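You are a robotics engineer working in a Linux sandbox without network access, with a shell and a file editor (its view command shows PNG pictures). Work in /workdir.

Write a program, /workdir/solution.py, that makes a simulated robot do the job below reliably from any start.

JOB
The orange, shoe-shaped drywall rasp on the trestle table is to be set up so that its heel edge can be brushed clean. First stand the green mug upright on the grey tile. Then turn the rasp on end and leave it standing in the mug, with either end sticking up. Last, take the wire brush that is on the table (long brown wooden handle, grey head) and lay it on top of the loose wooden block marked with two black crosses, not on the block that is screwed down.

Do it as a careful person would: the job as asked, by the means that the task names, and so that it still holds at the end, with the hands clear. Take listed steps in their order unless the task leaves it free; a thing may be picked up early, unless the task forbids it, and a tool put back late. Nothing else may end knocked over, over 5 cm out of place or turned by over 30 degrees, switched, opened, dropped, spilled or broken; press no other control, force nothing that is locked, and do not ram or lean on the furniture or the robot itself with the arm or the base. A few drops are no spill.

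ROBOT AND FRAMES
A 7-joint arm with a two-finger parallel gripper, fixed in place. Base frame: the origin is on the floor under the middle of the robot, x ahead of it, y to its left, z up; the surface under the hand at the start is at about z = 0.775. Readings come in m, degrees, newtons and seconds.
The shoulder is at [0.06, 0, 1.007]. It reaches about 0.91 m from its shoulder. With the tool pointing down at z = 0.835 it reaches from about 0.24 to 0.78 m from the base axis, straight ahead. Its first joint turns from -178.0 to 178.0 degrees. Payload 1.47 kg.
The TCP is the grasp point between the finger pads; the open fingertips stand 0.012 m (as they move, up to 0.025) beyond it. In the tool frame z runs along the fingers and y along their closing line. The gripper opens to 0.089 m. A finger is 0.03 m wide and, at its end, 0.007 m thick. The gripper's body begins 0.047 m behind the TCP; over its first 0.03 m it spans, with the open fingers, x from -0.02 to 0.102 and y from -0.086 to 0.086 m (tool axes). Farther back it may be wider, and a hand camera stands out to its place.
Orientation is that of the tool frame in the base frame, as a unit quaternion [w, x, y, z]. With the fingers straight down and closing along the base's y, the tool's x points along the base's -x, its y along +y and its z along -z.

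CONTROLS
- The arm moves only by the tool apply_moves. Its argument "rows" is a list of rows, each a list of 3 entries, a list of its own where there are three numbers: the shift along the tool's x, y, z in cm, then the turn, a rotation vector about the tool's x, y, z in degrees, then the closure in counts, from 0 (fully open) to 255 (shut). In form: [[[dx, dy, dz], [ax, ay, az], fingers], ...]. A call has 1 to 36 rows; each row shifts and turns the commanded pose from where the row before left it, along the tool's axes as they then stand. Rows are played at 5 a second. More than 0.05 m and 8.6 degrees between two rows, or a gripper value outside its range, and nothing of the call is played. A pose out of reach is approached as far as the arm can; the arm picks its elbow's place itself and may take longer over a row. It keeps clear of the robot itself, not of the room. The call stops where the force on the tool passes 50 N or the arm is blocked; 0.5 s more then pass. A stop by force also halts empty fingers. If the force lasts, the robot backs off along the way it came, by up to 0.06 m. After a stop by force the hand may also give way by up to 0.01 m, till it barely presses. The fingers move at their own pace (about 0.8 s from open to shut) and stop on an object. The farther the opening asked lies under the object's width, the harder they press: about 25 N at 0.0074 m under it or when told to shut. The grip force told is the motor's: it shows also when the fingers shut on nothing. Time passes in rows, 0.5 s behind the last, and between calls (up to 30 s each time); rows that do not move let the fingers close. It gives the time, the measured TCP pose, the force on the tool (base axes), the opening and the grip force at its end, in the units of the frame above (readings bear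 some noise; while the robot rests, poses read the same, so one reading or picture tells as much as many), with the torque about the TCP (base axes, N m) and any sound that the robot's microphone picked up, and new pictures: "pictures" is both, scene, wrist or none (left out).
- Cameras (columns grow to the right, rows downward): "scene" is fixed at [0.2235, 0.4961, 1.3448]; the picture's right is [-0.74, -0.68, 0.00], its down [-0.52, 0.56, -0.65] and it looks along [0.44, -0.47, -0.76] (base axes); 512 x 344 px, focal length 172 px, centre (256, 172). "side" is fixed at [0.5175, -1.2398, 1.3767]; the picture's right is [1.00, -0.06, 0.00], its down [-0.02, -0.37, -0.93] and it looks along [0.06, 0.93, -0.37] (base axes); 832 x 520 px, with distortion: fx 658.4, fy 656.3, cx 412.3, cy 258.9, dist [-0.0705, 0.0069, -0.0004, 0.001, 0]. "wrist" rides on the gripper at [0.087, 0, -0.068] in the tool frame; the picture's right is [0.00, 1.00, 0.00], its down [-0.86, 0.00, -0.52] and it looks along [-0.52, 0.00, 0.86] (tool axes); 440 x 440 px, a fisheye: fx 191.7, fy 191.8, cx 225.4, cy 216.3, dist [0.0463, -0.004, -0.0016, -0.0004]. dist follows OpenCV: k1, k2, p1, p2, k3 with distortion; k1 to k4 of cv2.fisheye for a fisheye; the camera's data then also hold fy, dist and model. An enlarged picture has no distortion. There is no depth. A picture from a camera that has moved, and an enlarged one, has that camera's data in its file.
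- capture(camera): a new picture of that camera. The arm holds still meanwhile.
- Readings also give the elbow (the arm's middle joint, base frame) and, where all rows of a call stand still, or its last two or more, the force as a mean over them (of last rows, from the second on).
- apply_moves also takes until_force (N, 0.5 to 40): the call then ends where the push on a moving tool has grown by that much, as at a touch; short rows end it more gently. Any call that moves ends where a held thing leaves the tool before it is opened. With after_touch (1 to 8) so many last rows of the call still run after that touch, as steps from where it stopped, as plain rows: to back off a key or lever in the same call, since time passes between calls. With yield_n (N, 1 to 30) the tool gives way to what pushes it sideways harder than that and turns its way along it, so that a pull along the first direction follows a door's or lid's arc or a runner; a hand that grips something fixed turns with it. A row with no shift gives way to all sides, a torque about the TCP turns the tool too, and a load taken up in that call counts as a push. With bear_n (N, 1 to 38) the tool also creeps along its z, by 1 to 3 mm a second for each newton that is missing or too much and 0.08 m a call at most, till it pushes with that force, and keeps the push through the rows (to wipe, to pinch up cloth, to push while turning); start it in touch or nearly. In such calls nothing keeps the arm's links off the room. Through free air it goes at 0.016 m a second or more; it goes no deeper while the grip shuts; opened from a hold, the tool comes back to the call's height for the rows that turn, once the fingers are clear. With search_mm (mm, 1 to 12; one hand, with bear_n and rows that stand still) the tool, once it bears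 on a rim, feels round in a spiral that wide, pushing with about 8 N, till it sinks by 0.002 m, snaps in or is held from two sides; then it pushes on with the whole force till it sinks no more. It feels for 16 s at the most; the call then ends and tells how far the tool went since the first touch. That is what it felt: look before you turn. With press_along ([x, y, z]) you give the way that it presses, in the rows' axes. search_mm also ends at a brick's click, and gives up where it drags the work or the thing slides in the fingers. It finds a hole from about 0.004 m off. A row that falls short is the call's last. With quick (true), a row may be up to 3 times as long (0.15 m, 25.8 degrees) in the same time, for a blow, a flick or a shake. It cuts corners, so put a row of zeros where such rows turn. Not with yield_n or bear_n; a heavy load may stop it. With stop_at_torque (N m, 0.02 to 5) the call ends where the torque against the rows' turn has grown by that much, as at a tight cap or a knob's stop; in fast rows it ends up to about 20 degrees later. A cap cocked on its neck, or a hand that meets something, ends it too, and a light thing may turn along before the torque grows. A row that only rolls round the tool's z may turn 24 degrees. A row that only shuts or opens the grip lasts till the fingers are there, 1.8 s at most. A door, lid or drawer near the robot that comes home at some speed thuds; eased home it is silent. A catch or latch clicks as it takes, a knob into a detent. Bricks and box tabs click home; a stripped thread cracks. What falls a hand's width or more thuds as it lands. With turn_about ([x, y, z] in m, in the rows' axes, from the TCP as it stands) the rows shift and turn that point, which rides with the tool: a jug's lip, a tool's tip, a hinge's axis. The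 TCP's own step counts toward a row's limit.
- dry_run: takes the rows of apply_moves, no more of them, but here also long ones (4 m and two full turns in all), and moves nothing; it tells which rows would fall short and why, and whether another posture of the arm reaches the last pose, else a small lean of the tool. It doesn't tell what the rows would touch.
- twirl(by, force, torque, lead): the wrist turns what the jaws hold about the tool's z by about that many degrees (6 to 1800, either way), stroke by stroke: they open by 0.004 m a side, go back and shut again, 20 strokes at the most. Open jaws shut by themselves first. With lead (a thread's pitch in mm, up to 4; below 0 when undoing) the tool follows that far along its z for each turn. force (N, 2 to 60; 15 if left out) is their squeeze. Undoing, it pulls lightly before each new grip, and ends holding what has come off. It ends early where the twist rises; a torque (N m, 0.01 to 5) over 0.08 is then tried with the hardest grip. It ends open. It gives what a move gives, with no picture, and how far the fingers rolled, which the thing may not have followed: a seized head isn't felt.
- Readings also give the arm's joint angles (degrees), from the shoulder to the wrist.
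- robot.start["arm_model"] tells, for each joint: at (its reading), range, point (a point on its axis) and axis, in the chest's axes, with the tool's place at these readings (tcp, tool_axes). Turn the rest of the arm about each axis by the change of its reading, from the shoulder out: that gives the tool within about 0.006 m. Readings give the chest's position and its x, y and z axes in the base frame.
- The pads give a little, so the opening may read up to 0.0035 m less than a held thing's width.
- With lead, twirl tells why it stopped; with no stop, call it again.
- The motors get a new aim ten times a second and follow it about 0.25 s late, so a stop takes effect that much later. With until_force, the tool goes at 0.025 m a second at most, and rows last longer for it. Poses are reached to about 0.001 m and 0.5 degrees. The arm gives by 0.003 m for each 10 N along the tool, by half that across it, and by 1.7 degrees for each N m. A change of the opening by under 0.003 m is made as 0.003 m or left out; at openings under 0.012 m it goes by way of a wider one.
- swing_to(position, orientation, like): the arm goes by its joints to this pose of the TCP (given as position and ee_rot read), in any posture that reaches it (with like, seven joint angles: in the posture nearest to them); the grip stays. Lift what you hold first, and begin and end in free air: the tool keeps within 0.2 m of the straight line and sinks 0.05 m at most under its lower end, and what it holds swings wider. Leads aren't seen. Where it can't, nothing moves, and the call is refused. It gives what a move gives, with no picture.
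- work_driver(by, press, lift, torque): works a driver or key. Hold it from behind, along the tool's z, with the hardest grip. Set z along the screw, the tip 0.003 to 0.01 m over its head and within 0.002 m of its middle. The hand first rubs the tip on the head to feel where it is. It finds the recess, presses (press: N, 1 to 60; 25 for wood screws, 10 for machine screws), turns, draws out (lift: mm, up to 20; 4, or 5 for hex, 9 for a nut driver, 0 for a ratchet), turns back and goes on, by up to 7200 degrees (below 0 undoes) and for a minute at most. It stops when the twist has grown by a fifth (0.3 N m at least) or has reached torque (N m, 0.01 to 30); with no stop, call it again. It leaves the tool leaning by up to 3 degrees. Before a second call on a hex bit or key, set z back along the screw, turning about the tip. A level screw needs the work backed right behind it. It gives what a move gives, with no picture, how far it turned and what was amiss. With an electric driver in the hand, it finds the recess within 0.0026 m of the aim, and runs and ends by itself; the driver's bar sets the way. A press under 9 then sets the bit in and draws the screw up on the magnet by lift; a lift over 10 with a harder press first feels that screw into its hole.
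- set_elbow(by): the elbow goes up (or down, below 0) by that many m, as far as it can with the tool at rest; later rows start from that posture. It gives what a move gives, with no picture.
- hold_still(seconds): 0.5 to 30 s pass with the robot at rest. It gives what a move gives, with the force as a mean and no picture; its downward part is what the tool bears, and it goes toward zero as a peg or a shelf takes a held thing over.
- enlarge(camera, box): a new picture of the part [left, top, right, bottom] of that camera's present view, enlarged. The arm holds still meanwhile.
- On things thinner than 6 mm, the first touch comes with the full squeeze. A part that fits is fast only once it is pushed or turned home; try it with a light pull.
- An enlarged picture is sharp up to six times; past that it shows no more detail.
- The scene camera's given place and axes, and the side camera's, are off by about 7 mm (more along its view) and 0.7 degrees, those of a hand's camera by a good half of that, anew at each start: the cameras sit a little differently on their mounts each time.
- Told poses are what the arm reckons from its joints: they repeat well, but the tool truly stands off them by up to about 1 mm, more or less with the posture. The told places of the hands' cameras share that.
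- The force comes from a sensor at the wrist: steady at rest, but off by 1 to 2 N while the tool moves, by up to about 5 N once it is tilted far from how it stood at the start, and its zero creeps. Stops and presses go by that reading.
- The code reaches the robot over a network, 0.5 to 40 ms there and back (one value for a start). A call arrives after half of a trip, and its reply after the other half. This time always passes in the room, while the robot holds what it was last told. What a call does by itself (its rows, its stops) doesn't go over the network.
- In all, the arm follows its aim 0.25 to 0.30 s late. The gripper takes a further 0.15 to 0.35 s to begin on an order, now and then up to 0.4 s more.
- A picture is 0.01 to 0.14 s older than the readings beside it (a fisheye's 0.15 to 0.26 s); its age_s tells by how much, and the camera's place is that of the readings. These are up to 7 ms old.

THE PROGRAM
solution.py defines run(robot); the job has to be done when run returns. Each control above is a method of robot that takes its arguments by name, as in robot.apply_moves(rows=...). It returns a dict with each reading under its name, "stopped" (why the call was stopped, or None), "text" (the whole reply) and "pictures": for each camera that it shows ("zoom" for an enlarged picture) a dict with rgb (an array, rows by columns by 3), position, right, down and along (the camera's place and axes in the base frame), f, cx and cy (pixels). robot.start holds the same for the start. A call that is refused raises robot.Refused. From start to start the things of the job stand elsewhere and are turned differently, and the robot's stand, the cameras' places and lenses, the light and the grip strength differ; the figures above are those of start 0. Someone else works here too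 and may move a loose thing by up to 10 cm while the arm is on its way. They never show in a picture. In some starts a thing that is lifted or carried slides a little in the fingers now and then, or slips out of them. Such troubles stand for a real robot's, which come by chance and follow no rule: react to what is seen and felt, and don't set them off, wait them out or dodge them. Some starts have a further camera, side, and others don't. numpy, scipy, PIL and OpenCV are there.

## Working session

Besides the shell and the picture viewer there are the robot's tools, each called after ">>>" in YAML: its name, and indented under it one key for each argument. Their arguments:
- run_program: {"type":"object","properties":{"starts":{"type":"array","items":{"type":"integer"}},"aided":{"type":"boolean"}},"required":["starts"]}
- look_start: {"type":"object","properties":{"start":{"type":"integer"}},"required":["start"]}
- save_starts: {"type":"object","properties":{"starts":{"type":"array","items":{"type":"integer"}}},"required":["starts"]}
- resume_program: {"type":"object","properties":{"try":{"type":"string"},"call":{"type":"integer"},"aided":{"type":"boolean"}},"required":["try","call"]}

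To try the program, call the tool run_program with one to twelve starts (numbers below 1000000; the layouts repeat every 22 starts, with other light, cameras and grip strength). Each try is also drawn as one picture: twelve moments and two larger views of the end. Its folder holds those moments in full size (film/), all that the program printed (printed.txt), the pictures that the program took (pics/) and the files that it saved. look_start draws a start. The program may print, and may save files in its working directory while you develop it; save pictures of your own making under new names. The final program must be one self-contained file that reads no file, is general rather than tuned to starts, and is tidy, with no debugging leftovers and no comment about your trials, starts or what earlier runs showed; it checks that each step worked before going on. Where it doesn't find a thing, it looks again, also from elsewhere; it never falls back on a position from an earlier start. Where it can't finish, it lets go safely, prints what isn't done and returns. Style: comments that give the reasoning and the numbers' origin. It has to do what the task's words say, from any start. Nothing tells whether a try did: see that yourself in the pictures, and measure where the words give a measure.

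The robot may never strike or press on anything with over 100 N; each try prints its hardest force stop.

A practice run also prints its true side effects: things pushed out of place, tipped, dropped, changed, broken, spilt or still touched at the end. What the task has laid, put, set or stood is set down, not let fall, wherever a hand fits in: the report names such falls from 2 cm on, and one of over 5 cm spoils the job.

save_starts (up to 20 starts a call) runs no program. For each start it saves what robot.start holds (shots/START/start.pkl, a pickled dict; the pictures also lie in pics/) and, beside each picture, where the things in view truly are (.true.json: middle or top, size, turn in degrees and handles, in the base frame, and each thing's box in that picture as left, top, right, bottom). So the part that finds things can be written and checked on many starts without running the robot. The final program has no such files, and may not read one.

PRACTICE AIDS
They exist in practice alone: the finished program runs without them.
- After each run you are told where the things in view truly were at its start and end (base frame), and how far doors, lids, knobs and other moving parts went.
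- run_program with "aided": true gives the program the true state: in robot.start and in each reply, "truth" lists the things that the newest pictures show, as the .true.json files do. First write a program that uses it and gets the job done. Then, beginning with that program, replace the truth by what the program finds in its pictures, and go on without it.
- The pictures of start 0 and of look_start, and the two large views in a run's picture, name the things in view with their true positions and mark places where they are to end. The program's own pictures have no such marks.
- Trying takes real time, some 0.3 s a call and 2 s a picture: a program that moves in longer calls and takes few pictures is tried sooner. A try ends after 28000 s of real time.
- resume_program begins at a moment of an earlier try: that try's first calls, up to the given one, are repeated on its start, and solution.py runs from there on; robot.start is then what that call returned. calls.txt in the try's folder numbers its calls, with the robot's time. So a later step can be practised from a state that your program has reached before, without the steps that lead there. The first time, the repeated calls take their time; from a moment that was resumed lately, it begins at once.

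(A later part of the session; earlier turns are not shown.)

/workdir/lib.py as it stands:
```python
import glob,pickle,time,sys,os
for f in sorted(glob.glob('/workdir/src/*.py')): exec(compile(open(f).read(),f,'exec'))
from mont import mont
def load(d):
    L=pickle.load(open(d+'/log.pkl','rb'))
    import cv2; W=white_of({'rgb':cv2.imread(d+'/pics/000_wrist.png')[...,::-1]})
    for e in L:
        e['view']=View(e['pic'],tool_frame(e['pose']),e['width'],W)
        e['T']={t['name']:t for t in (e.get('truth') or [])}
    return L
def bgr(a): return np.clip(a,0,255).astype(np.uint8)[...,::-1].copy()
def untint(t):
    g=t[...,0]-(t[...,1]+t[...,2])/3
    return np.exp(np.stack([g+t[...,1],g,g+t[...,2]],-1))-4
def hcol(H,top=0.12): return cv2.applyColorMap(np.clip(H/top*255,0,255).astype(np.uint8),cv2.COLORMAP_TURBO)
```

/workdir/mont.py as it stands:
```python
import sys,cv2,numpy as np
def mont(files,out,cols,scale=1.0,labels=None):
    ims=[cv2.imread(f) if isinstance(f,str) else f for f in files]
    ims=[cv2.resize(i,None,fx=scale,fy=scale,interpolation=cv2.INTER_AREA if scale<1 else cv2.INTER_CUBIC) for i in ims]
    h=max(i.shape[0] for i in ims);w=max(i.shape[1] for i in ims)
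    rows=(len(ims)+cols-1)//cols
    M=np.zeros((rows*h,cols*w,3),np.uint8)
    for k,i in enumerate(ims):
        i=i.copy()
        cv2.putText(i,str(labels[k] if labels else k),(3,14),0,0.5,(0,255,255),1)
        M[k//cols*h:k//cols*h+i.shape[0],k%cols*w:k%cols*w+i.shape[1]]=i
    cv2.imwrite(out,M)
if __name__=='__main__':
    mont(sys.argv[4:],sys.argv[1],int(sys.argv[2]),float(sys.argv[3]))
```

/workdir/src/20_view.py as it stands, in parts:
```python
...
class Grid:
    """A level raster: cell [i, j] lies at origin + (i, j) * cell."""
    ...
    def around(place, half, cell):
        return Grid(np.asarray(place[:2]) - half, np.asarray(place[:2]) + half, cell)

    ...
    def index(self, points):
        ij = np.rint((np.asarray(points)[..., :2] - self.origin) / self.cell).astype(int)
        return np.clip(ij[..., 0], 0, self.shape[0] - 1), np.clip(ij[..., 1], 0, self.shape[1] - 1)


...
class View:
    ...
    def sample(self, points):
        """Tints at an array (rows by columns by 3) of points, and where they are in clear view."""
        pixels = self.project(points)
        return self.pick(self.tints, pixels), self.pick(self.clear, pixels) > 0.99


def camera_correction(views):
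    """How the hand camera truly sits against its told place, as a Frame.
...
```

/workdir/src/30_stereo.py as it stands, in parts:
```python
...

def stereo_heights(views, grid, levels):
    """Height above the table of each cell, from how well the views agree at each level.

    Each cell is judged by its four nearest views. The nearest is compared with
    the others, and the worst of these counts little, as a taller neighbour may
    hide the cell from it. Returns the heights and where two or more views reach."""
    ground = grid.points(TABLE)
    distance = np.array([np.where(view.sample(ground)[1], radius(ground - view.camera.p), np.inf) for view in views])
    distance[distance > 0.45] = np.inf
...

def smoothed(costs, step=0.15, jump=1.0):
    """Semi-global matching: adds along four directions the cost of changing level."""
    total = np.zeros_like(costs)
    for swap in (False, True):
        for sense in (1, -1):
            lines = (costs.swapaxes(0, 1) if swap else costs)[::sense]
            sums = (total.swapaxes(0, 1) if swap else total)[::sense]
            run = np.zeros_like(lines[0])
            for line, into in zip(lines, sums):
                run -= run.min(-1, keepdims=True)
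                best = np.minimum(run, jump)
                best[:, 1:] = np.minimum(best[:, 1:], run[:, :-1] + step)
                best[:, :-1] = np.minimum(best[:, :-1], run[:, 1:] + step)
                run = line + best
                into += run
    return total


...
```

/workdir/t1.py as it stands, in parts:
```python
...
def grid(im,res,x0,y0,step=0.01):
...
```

View /workdir/v/a.png

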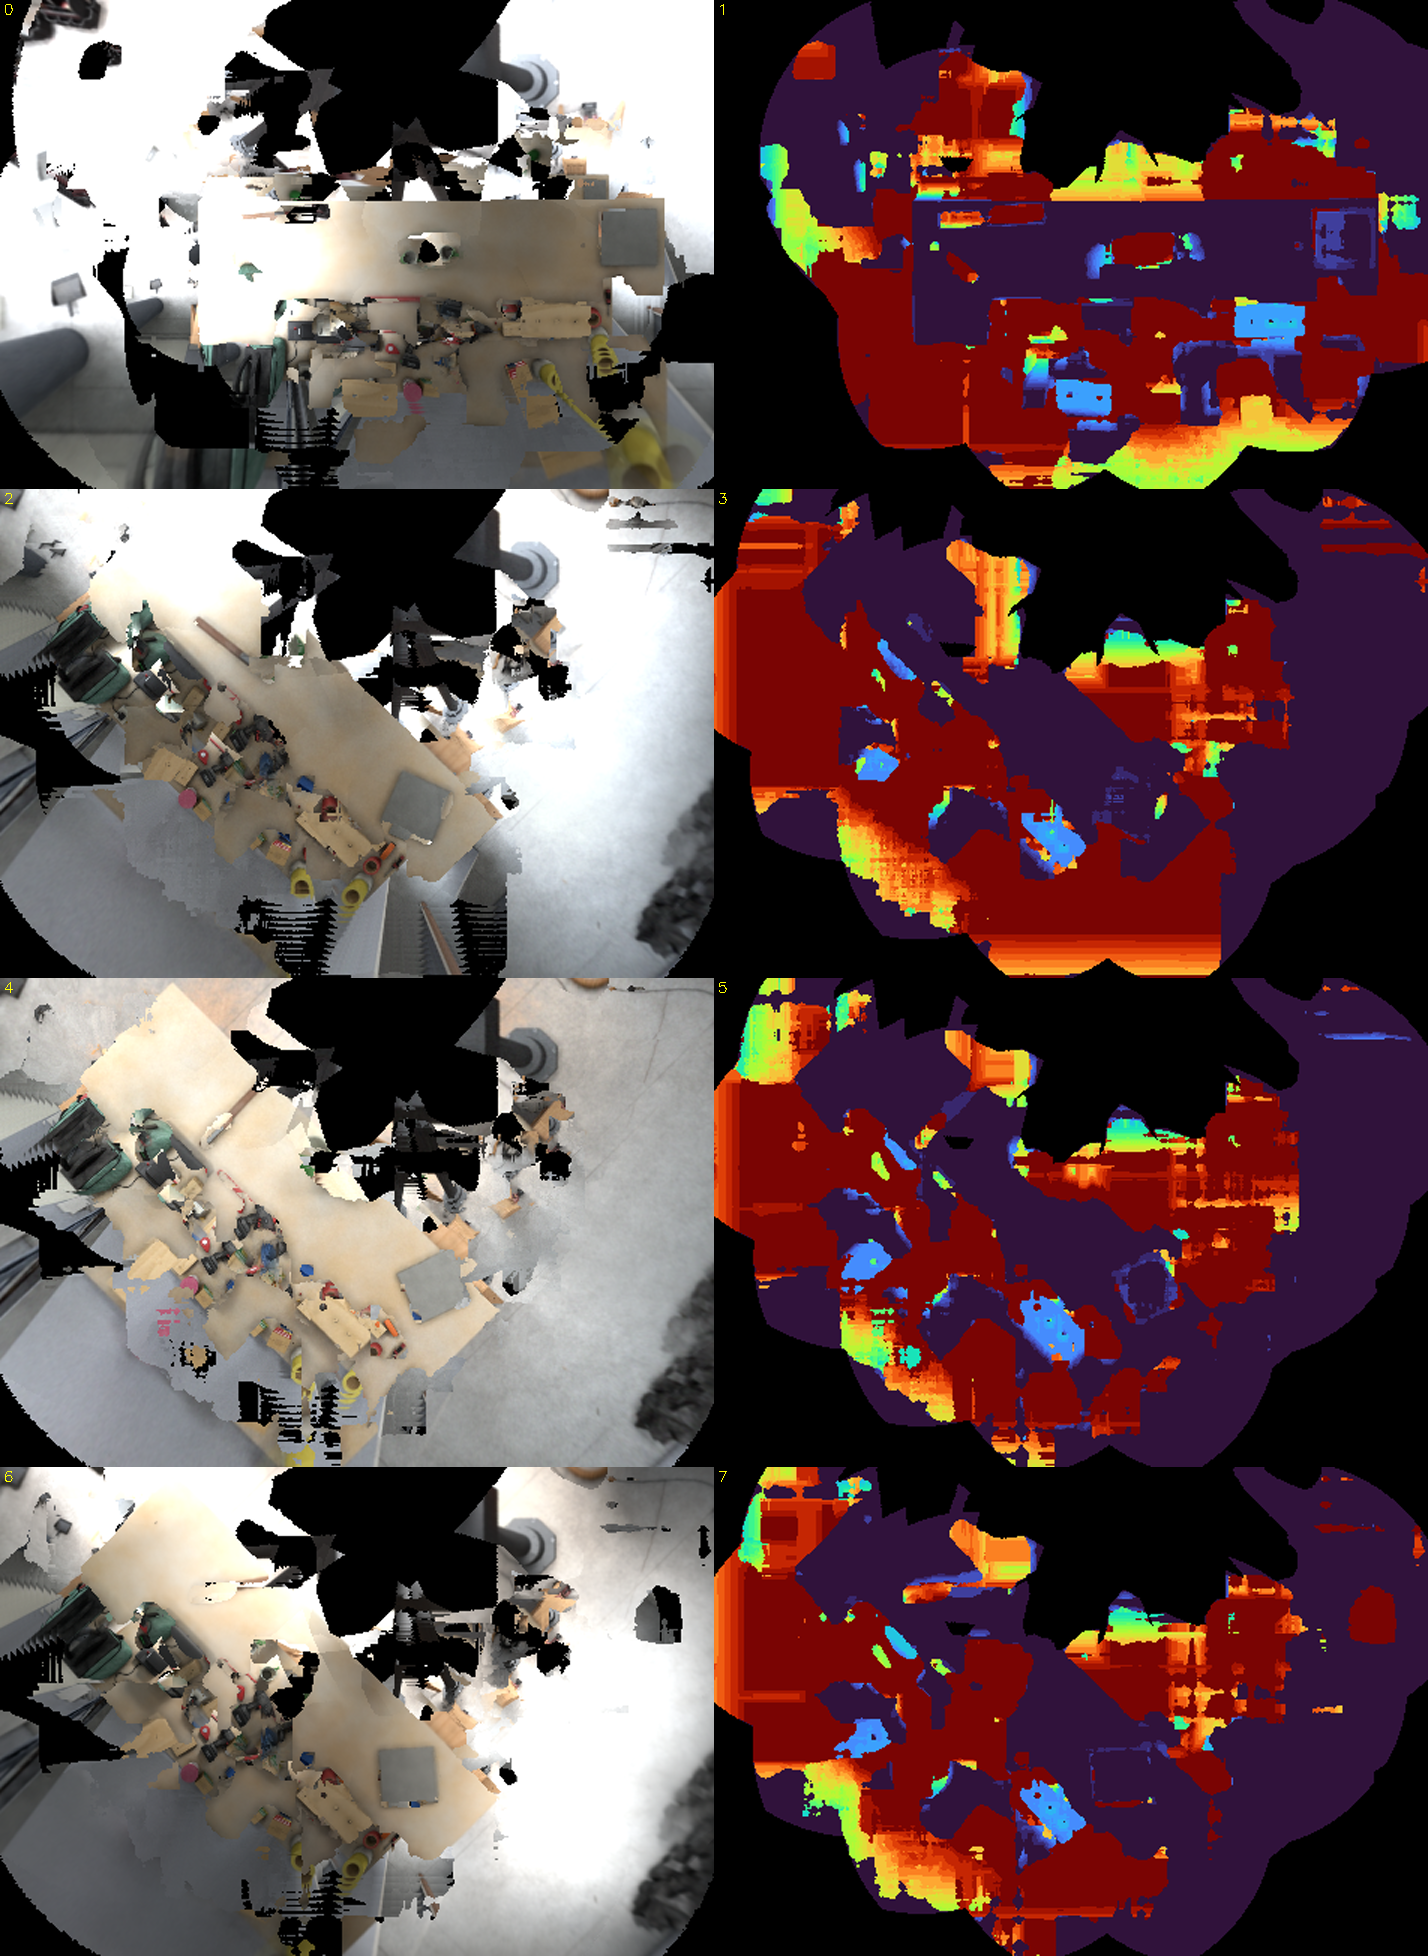

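```bash
cd /workdir; python3 - <<'E'
s=open('src/30_stereo.py').read()
i=s.index('def stereo_heights'); j=s.index('def smoothed')
new='''def sight_heights(view, others, grid, levels):
    """For the sight line from a view to each cell of the table, the height at which it meets something.

    Level by level the other views are compared with this one. The better
    matches count most, as a taller neighbour may hide the point from some."""
    def look(tint):
        slopes = [cv2.Sobel(tint[..., 0], -1, *axis, scale=0.125) for axis in ((1, 0), (0, 1))]
        return np.dstack([tint * np.float32([1, 4, 4]), 6 * slopes[0], 6 * slopes[1]])

    ground, eye = grid.points(TABLE), view.camera.p.astype(np.float32)
    tint, seen = view.sample(ground)
    own = look(tint)
    costs = np.empty(grid.shape + (len(levels),), np.float32)
    for n, level in enumerate(levels):
        points = ground + (eye - ground) * np.float32(level / (eye[2] - TABLE))
        gaps = []
        for other in others:
            tint, clear = other.sample(points)
            gap = np.minimum(np.abs(look(tint) - own).sum(-1), 1.5)
            gaps.append(cv2.blur(np.where(clear, gap, np.float32(0.8)), (3, 3)))
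        gaps = np.sort(gaps, axis=0)
        costs[..., n] = 0.6 * gaps[0] + 0.4 * gaps[min(1, len(gaps) - 1)]
    costs *= seen[..., None]
    # Plain surfaces match at any height: a slight cost on height settles them on the table.
    costs += np.float32(0.02 * (levels > 0) + 0.1 * levels)
    return levels[smoothed(costs).argmin(-1)], seen


'''
open('src/30_stereo.py','w').write(s[:i]+new+s[j:])
E
cat > t6.py <<'E'
from lib import *
out=[]
for s in range(4):
    L=load(f'runs/006_start{s}')
    V=[e['view'] for e in L if e['tag'] in('inner','outer')]
    C=camera_correction(V)
    for e in L: e['view'].camera=e['view'].told*C
    def one(v,o,half,cell,lv):
        g=Grid.around(v.camera.p,half,cell)
        t=time.time(); H,ok=sight_heights(v,o,g,lv); print(time.time()-t)
        out.extend([bgr(untint(v.sample(g.points(TABLE))[0])*1.3),hcol(H,0.12)*ok[...,None]])
    for k in (12,):
        v=V[k]; o=sorted([w for w in V if w is not v],key=lambda w:np.linalg.norm(w.camera.p-v.camera.p))[:4]
        one(v,o,0.3,0.0025,np.r_[np.arange(0,0.12,0.004),np.arange(0.12,0.24,0.006)])
    for n in ('drywall rasp','marked block'):
        W=[e['view'] for e in L if e['tag'] in (n+' top',n+' side')]
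        one(W[0],W[1:],0.24,0.002,np.arange(0,0.14,0.004))
mont(out,'v/a.png',6,1.25)
E
python3 t6.py | tail -3
```

```text
1.3334224224090576
0.6948244571685791
0.7183849811553955
```

View /workdir/v/a.png

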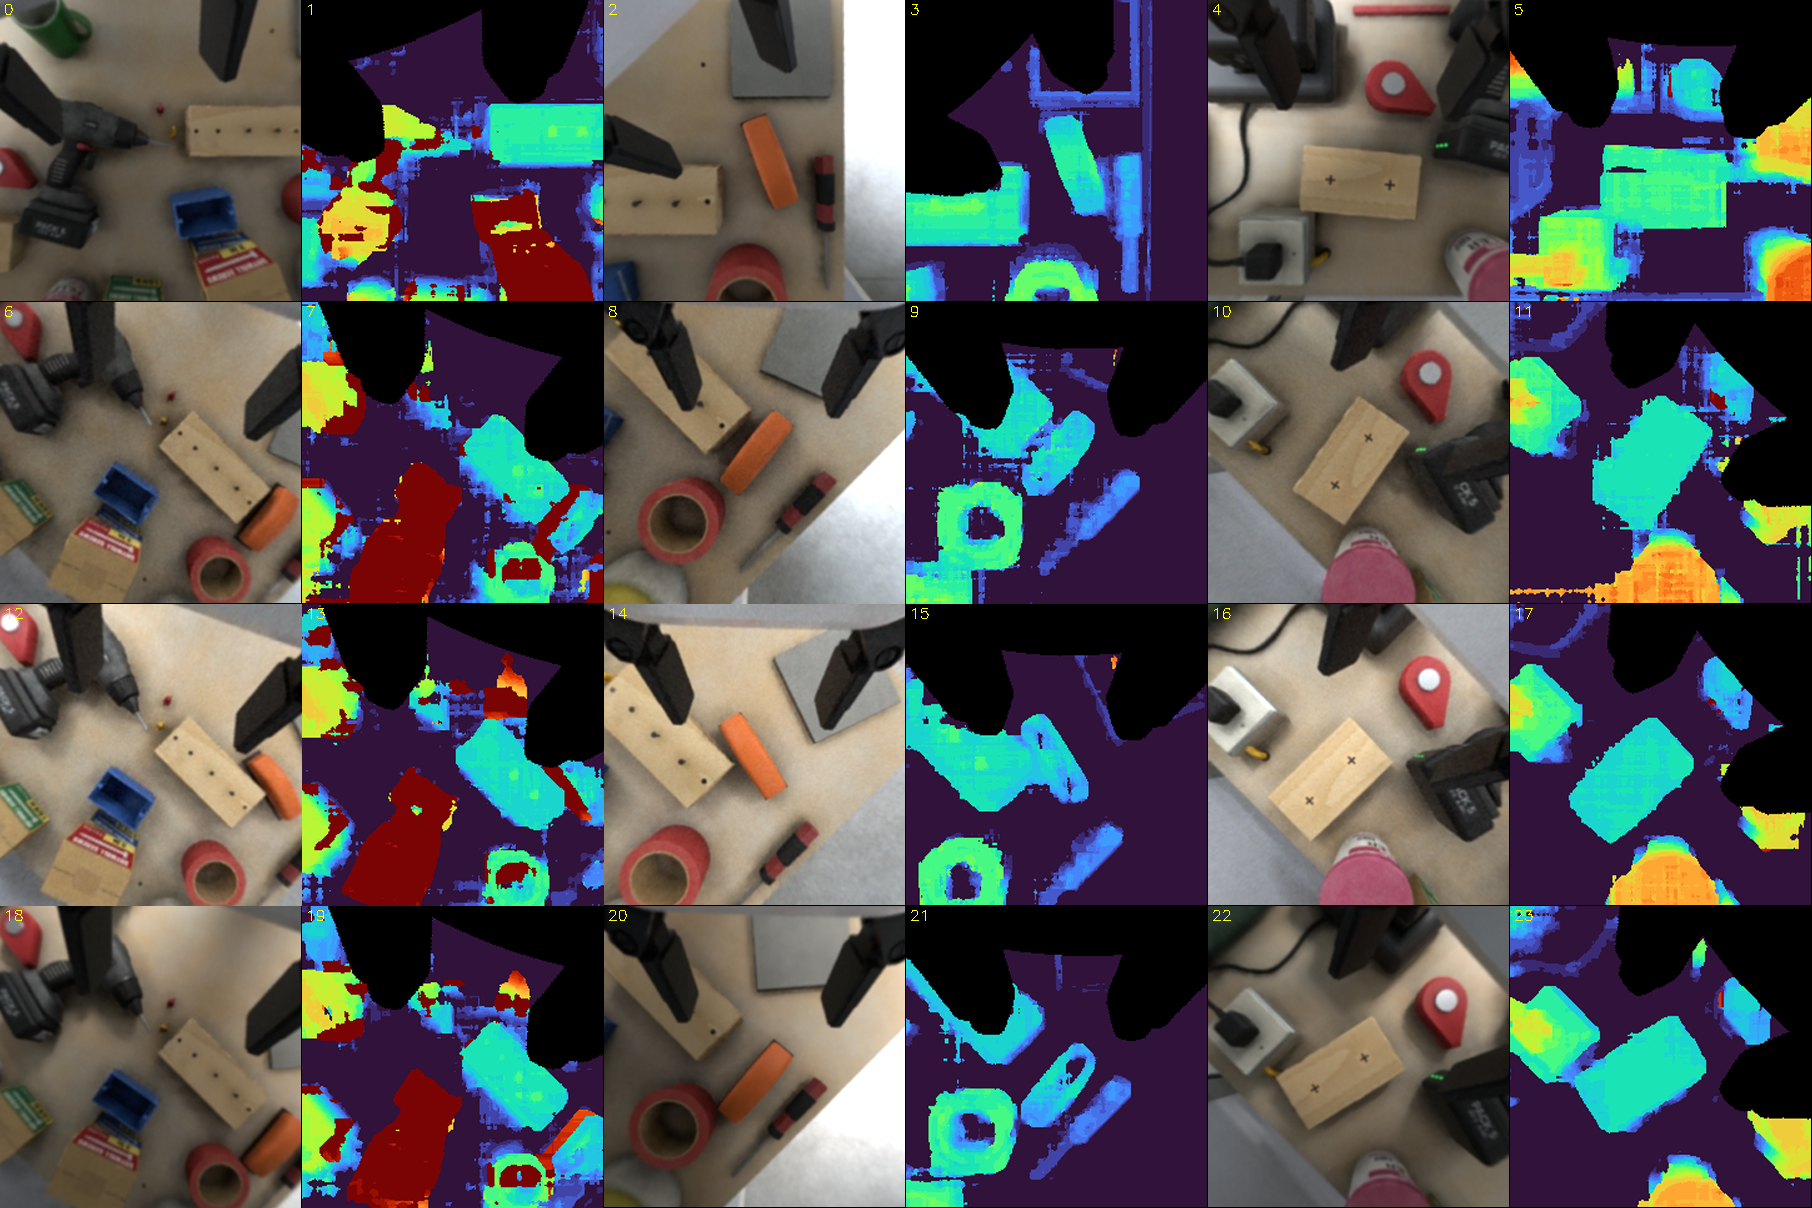

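```bash
cd /workdir && ls . src dev runs && cat src/10_geometry.py
```

```text
.:
dev
lib.py
mont.py
pics
runs
shots
solution.py
src
start0
t1.py
t2.py
t3.py
t4.py
t5.py
t6.py
tab.py
v

dev:
base.py
cam.py
e1.py
e2.py
e3.py
e4.py

runs:
003_start2
004_start2
005_start3
006_start0
006_start1
006_start2
006_start3

src:
10_geometry.py
20_view.py
30_stereo.py
import cv2
import numpy as np
from scipy import ndimage
from scipy.optimize import least_squares
from scipy.spatial.transform import Rotation

# ------------------------------------------------------------------ figures
# Metres, degrees and newtons throughout.

# From the robot's description.
TABLE = 0.775                               # height of the table top
SHOULDER = np.array([0.06, 0.0, 1.007])
CAMERA = np.array([0.087, 0.0, -0.068])     # hand camera, tool frame
OPEN = 0.0887                               # widest opening
PLUMB = 31.0        # the camera is pitched by this: at such a lean it looks straight down

# From the arm's model: the wrist lies this far behind the TCP and beside the
# tool's axis, and gets this far from the shoulder.
WRIST_BACK, WRIST_ASIDE, WRIST_REACH = 0.2466, 0.0763, 0.649

# Sizes of the things, measured in enlarged pictures.
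MUG_RADIUS, MUG_HEIGHT, MUG_BORE, MUG_FLOOR = 0.039, 0.095, 0.0345, 0.008
TILE_SIDE, TILE_HEIGHT = 0.150, 0.009
RASP_LENGTH, RASP_WIDTH, RASP_HEIGHT = 0.140, 0.042, 0.046
BRUSH_LENGTH, BRUSH_WIDTH, BRUSH_HEIGHT, HANDLE_HEIGHT = 0.260, 0.022, 0.026, 0.012
BLOCK_LENGTH, BLOCK_WIDTH, BLOCK_HEIGHT = 0.160, 0.089, 0.038
CROSS_SPACING = 0.080

UP = np.array([0.0, 0.0, 1.0])


# ----------------------------------------------------------------- geometry

def unit(v):
    return v / (np.linalg.norm(v, axis=-1, keepdims=True) + 1e-12)


def wrap(angle, period=360.0):
    return (angle + period / 2) % period - period / 2


def towards(angle):
    """Level unit vector(s) of a compass angle."""
    a = np.radians(angle)
    return np.stack([np.cos(a), np.sin(a), 0 * a], -1)


def bearing(v):
    v = np.asarray(v)
    return np.degrees(np.arctan2(v[..., 1], v[..., 0]))


def radius(v):
    v = np.asarray(v)
    return np.hypot(v[..., 0], v[..., 1])


def lattice(*axes):
    """All combinations of the axes' values, one per row."""
    return np.stack(np.meshgrid(*axes, indexing="ij"), -1).reshape(-1, len(axes)).astype(float)


class Frame:
    """A rigid placement: origin p and axes R (columns)."""

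    def __init__(self, p, R=np.eye(3)):
        self.p, self.R = np.array(p, float), np.array(R, float)

    @staticmethod
    def level(x, y, z, yaw):
        return Frame([x, y, z], Rotation.from_euler("z", yaw, degrees=True).as_matrix())

    def __call__(self, points):
        return np.asarray(points) @ self.R.T + self.p

    def __mul__(self, other):
        return Frame(self(other.p), self.R @ other.R)

    def inverse(self):
        return Frame(-self.p @ self.R, self.R.T)

    def nudged(self, twist):
        """Shifted by twist[:3] and turned about its origin by twist[3:] (radians)."""
        return Frame(self.p + twist[:3], Rotation.from_rotvec(twist[3:]).as_matrix() @ self.R)

    @property
    def yaw(self):
        return float(bearing(self.R[:, 0]))


# A pose of the tool is [x, y, z, heading, lean, roll]. With lean and roll zero
# the fingers point down and the camera is on the side of the heading; lean
# swings the fingers towards the heading, roll swings them to its left.

def tool_axes(pose):
    pose = np.asarray(pose, float)
    angles = pose[..., [3, 5, 4]] * [1, 1, -1]
    return Rotation.from_euler("ZXY", angles, degrees=True).as_matrix() * [1, -1, -1]


def tool_frame(pose):
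    return Frame(pose[:3], tool_axes(pose))


def make_pose(place, heading, lean, roll=0.0, point=(0.0, 0.0, 0.0)):
    """The pose that brings a point of the tool frame to a place. The heading is
    taken within half a turn of straight out, which is the range of the last joint."""
    out = bearing(place)
    pose = np.array([*place, out + wrap(heading - out), lean, roll], float)
    pose[:3] -= tool_axes(pose) @ point
    return pose


def shifted(pose, by):
    return pose + np.r_[by, 0.0, 0.0, 0.0]


def between(way, step, turn):
    """Poses along a list of waypoints, no more than step and turn apart."""
    poses = [way[0]]
    for a, b in zip(way, way[1:]):
        n = int(np.ceil(max(np.linalg.norm((b - a)[:3]) / step, np.abs((b - a)[3:]).sum() / turn, 1)))
        poses += [a + (b - a) * (i + 1) / n for i in range(n)]
    return np.array(poses)


def wrist_places(poses):
    """Where the wrist stands when it is turned towards the shoulder, as it is at long reach."""
    z = tool_axes(poses)[..., 2]
    hub = poses[..., :3] - WRIST_BACK * z
    home = SHOULDER - hub
    return hub + WRIST_ASIDE * unit(home - z * np.sum(home * z, -1, keepdims=True))


def spare_reach(poses):
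    return WRIST_REACH - np.linalg.norm(wrist_places(poses) - SHOULDER, axis=-1)
```

```bash
cd /workdir && cat src/20_view.py src/30_stereo.py lib.py
```

```text
# ----------------------------------------------------------------- pictures

class Grid:
    """A level raster: cell [i, j] lies at origin + (i, j) * cell."""

    def __init__(self, low, high, cell):
        self.origin, self.cell = np.array(low[:2], float), cell
        self.shape = tuple(np.ceil((np.array(high[:2]) - self.origin) / cell).astype(int) + 1)

    @staticmethod
    def around(place, half, cell):
        return Grid(np.asarray(place[:2]) - half, np.asarray(place[:2]) + half, cell)

    def points(self, z):
        xy = np.moveaxis(np.indices(self.shape), 0, -1) * self.cell + self.origin
        return np.dstack([xy, np.broadcast_to(z, self.shape)]).astype(np.float32)

    def place(self, index, z):
        return np.r_[self.origin + np.asarray(index) * self.cell, z]

    def index(self, points):
        ij = np.rint((np.asarray(points)[..., :2] - self.origin) / self.cell).astype(int)
        return np.clip(ij[..., 0], 0, self.shape[0] - 1), np.clip(ij[..., 1], 0, self.shape[1] - 1)


def fingertip(opening):
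    """How far the tips stand beyond the TCP: they ride on 55 mm links, from
    12 mm when open to 25 mm when nearly shut."""
    return np.sqrt(0.055 ** 2 - (opening / 2 - 0.009) ** 2) - 0.030


def hand_parts(opening):
    """The hand as convex parts (corner points, tool frame), measured in side views."""
    tip, y = fingertip(opening), opening / 2

    def slab(*sections):
        return np.vstack([lattice(xs, ys, [z]) for xs, ys, z in sections])

    parts = []
    for side in (-1, 1):
        mirror = [1, side, 1]
        wide, narrow = (-0.016, 0.016), (-0.008, 0.008)
        parts += [slab((wide, (y, y + 0.007), tip), (wide, (y, y + 0.007), tip - 0.012)) * mirror,
                  slab((wide, (y, y + 0.014), tip - 0.012), (wide, (y, y + 0.018), tip - 0.050)) * mirror,
                  slab((wide, (y, y + 0.018), tip - 0.045), (narrow, (0.02, y + 0.044), tip - 0.076),
                       (narrow, (0.02, 0.053), -0.095)) * mirror]
    body = slab(((-0.020, 0.020), (-0.052, 0.052), -0.047), ((-0.038, 0.036), (-0.052, 0.052), -0.145))
    rear_box = slab(*[((-0.058, -0.034), (-0.018, 0.018), z) for z in (-0.078, -0.122)])
    camera = slab(((0.072, 0.098), (-0.016, 0.016), -0.058), ((0.080, 0.108), (-0.016, 0.016), -0.085),
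                  ((0.030, 0.040), (-0.008, 0.008), -0.125))
    return parts + [body, rear_box, camera]


def white_of(picture):
    """The colour cast, from the gripper's white body at the foot of the hand camera's picture."""
    rows, columns = picture["rgb"].shape[:2]
    body = picture["rgb"][int(0.87 * rows):int(0.95 * rows), int(0.35 * columns):int(0.65 * columns)]
    white = np.median(body.reshape(-1, 3), axis=0)
    return white / white[1]


def tints(rgb):
    """Log brightness, and the log ratios of red and of blue to green. The two
    ratios hardly change between light and shade. They measure about:
    table 0.1, -0.15; tile and brush head 0, -0.03; brush handle 0.21, -0.17;
    blocks 0.14, -0.26; rasp 0.66, -0.64; mug -0.5, -0.55."""
    logs = np.log(rgb + 4)
    return np.stack([logs.mean(-1), logs[..., 0] - logs[..., 1], logs[..., 2] - logs[..., 1]], -1)


class View:
    """One picture of the hand camera, plain (fisheye) or enlarged (pinhole)."""

    def __init__(self, picture, tool, opening, white):
        self.rgb = picture["rgb"] / white.astype(np.float32)
        self.focal = np.array([picture["f"], picture.get("fy", picture["f"])], np.float32)
        self.middle = np.array([picture["cx"], picture["cy"]], np.float32) - 0.5
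        self.dist = picture["dist"] if picture.get("model") == "fisheye" else None
        self.told = Frame(picture["position"], np.array([picture[k] for k in ("right", "down", "along")]).T)
        self.camera, self.tool = self.told, tool
        self.tints = tints(cv2.GaussianBlur(self.rgb, (0, 0), 0.6))
        self.clear = self._clear_pixels(opening)

    def _clear_pixels(self, opening):
        """1 where the picture shows the room: not the hand, not the fisheye's dark rim."""
        hidden = np.zeros(self.rgb.shape[:2], np.uint8)
        for part in hand_parts(opening)[:-2]:
            edges = np.vstack([np.linspace(a, part, 6).reshape(-1, 3) for a in part])
            seen = edges[self.camera.inverse()(self.tool(edges))[:, 2] > 0.015]
            hull = cv2.convexHull(self.project(self.tool(seen)).astype(np.int32))
            cv2.fillConvexPoly(hidden, hull, 1)
        # The camera sits up to about 6 mm off its told place, 0.1 m from the fingers.
        margin = int(0.06 * self.focal[0])
        hidden = cv2.dilate(hidden, cv2.getStructuringElement(cv2.MORPH_ELLIPSE, (2 * margin + 1,) * 2))
        if self.dist is not None:
            rows, columns = np.indices(hidden.shape)
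            hidden[np.hypot(columns - self.middle[0], rows - self.middle[1]) > 208] = 1
        return (1 - hidden).astype(np.float32)

    def project(self, points):
        local = (np.asarray(points, np.float32) - self.camera.p.astype(np.float32)) @ self.camera.R.astype(np.float32)
        xy, z = local[..., :2], local[..., 2:]
        if self.dist is None:
            return xy / np.maximum(z, 1e-3) * self.focal + self.middle
        off = np.hypot(xy[..., :1], xy[..., 1:]) + 1e-9
        angle = np.arctan2(off, z)
        square = angle * angle
        k1, k2, k3, k4 = (float(k) for k in self.dist)
        bent = angle * (1 + square * (k1 + square * (k2 + square * (k3 + square * k4))))
        return xy * (bent / off) * self.focal + self.middle

    @staticmethod
    def pick(image, pixels):
        """Values of an image at an array (rows by columns by 2) of pixel places."""
        return cv2.remap(image, np.ascontiguousarray(pixels, np.float32), None, cv2.INTER_LINEAR)

    def sample(self, points):
        """Tints at an array (rows by columns by 3) of points, and where they are in clear view."""
        pixels = self.project(points)
        return self.pick(self.tints, pixels), self.pick(self.clear, pixels) > 0.99


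def camera_correction(views):
    """How the hand camera truly sits against its told place, as a Frame.

    Corners are followed between pictures laid flat on the table. The two sight
    lines to a corner must meet, and as the pictures are taken with different
    headings and leans, they only do so for the right correction."""
    matches = []
    for first, second in zip(views + views, views[1:] + [None] + views[2:]):
        if second is None or np.linalg.norm(first.told.p - second.told.p) > 0.3:
            continue
        grid = Grid.around((first.told.p + second.told.p) / 2, 0.4, 0.002)
        points = grid.points(TABLE + 0.02)
        (a, seen_a), (b, seen_b) = first.sample(points), second.sample(points)
        seen = cv2.erode((seen_a & seen_b).astype(np.uint8), np.ones((15, 15)))
        a, b = (local_contrast(image[..., 0]) for image in (a, b))
        start = cv2.goodFeaturesToTrack(a, 400, 0.03, 6, mask=seen, blockSize=5)
        if start is None:
            continue
        end, found, _ = cv2.calcOpticalFlowPyrLK(a, b, start, None, winSize=(13, 13), maxLevel=3)
        back, _, _ = cv2.calcOpticalFlowPyrLK(b, a, end, None, winSize=(13, 13), maxLevel=3)
        good = (found[:, 0] > 0) & (np.linalg.norm(back - start, axis=2)[:, 0] < 0.3)
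        good &= np.linalg.norm(end - start, axis=2)[:, 0] * grid.cell < 0.025
        lines = []
        for view, pixels in ((first, start), (second, end)):
            places = np.c_[grid.origin + pixels[good, 0, ::-1] * grid.cell, np.full(good.sum(), TABLE + 0.02)]
            lines.append(unit(view.told.inverse()(places)))
        matches.append((first, second, *lines))

    def misses(twist):
        correction = Frame([0, 0, 0]).nudged(twist)
        gaps = []
        for first, second, a, b in matches:
            one, two = first.told * correction, second.told * correction
            gaps.append(unit(np.cross(a @ one.R.T, b @ two.R.T)) @ (two.p - one.p))
        # In units of 0.5 mm; the last six hold it to the told 4 mm and 0.4 degrees.
        return np.concatenate(gaps + [np.zeros(0)]) / 0.0005

    spread = np.repeat([0.004, 0.007], 3)
    fit = least_squares(lambda t: np.r_[misses(t), t / spread], np.zeros(6), loss="cauchy", x_scale=spread)
    return Frame([0, 0, 0]).nudged(fit.x)


def local_contrast(shade):
    """Log brightness against its surroundings, as bytes: the same whatever the exposure."""
    return np.clip(128 + 130 * (shade - cv2.GaussianBlur(shade, (0, 0), 12)), 0, 255).astype(np.uint8)


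# --------------------------------------------------------------- height map

def sight_heights(view, others, grid, levels):
    """For the sight line from a view to each cell of the table, the height at which it meets something.

    Level by level the other views are compared with this one. The better
    matches count most, as a taller neighbour may hide the point from some."""
    def look(tint):
        slopes = [cv2.Sobel(tint[..., 0], -1, *axis, scale=0.125) for axis in ((1, 0), (0, 1))]
        return np.dstack([tint * np.float32([1, 4, 4]), 6 * slopes[0], 6 * slopes[1]])

    ground, eye = grid.points(TABLE), view.camera.p.astype(np.float32)
    tint, seen = view.sample(ground)
    own = look(tint)
    costs = np.empty(grid.shape + (len(levels),), np.float32)
    for n, level in enumerate(levels):
        points = ground + (eye - ground) * np.float32(level / (eye[2] - TABLE))
        gaps = []
        for other in others:
            tint, clear = other.sample(points)
            gap = np.minimum(np.abs(look(tint) - own).sum(-1), 1.5)
            gaps.append(cv2.blur(np.where(clear, gap, np.float32(0.8)), (3, 3)))
        gaps = np.sort(gaps, axis=0)
        costs[..., n] = 0.6 * gaps[0] + 0.4 * gaps[min(1, len(gaps) - 1)]
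    costs *= seen[..., None]
    # Plain surfaces match at any height: a slight cost on height settles them on the table.
    costs += np.float32(0.02 * (levels > 0) + 0.1 * levels)
    return levels[smoothed(costs).argmin(-1)], seen


def smoothed(costs, step=0.15, jump=1.0):
    """Semi-global matching: adds along four directions the cost of changing level."""
    total = np.zeros_like(costs)
    for swap in (False, True):
        for sense in (1, -1):
            lines = (costs.swapaxes(0, 1) if swap else costs)[::sense]
            sums = (total.swapaxes(0, 1) if swap else total)[::sense]
            run = np.zeros_like(lines[0])
            for line, into in zip(lines, sums):
                run -= run.min(-1, keepdims=True)
                best = np.minimum(run, jump)
                best[:, 1:] = np.minimum(best[:, 1:], run[:, :-1] + step)
                best[:, :-1] = np.minimum(best[:, :-1], run[:, 1:] + step)
                run = line + best
                into += run
    return total


def mosaic(views, grid, z):
    """Tints of the cells at a height, each mostly from the view nearest above it."""
    points = grid.points(z)
    total, weights = np.zeros(grid.shape + (3,), np.float32), np.zeros(grid.shape, np.float32)
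    for view in views:
        tint, seen = view.sample(points)
        steepness = unit(view.camera.p - points)[..., 2]
        weight = (seen * (steepness > 0.5) * steepness ** 16).astype(np.float32)
        total += tint * weight[..., None]
        weights += weight
    return total / (weights[..., None] + 1e-12), weights > 0
import glob,pickle,time,sys,os
for f in sorted(glob.glob('/workdir/src/*.py')): exec(compile(open(f).read(),f,'exec'))
from mont import mont
def load(d):
    L=pickle.load(open(d+'/log.pkl','rb'))
    import cv2; W=white_of({'rgb':cv2.imread(d+'/pics/000_wrist.png')[...,::-1]})
    for e in L:
        e['view']=View(e['pic'],tool_frame(e['pose']),e['width'],W)
        e['T']={t['name']:t for t in (e.get('truth') or [])}
    return L
def bgr(a): return np.clip(a,0,255).astype(np.uint8)[...,::-1].copy()
def untint(t):
    g=t[...,0]-(t[...,1]+t[...,2])/3
    return np.exp(np.stack([g+t[...,1],g,g+t[...,2]],-1))-4
def hcol(H,top=0.12): return cv2.applyColorMap(np.clip(H/top*255,0,255).astype(np.uint8),cv2.COLORMAP_TURBO)
```

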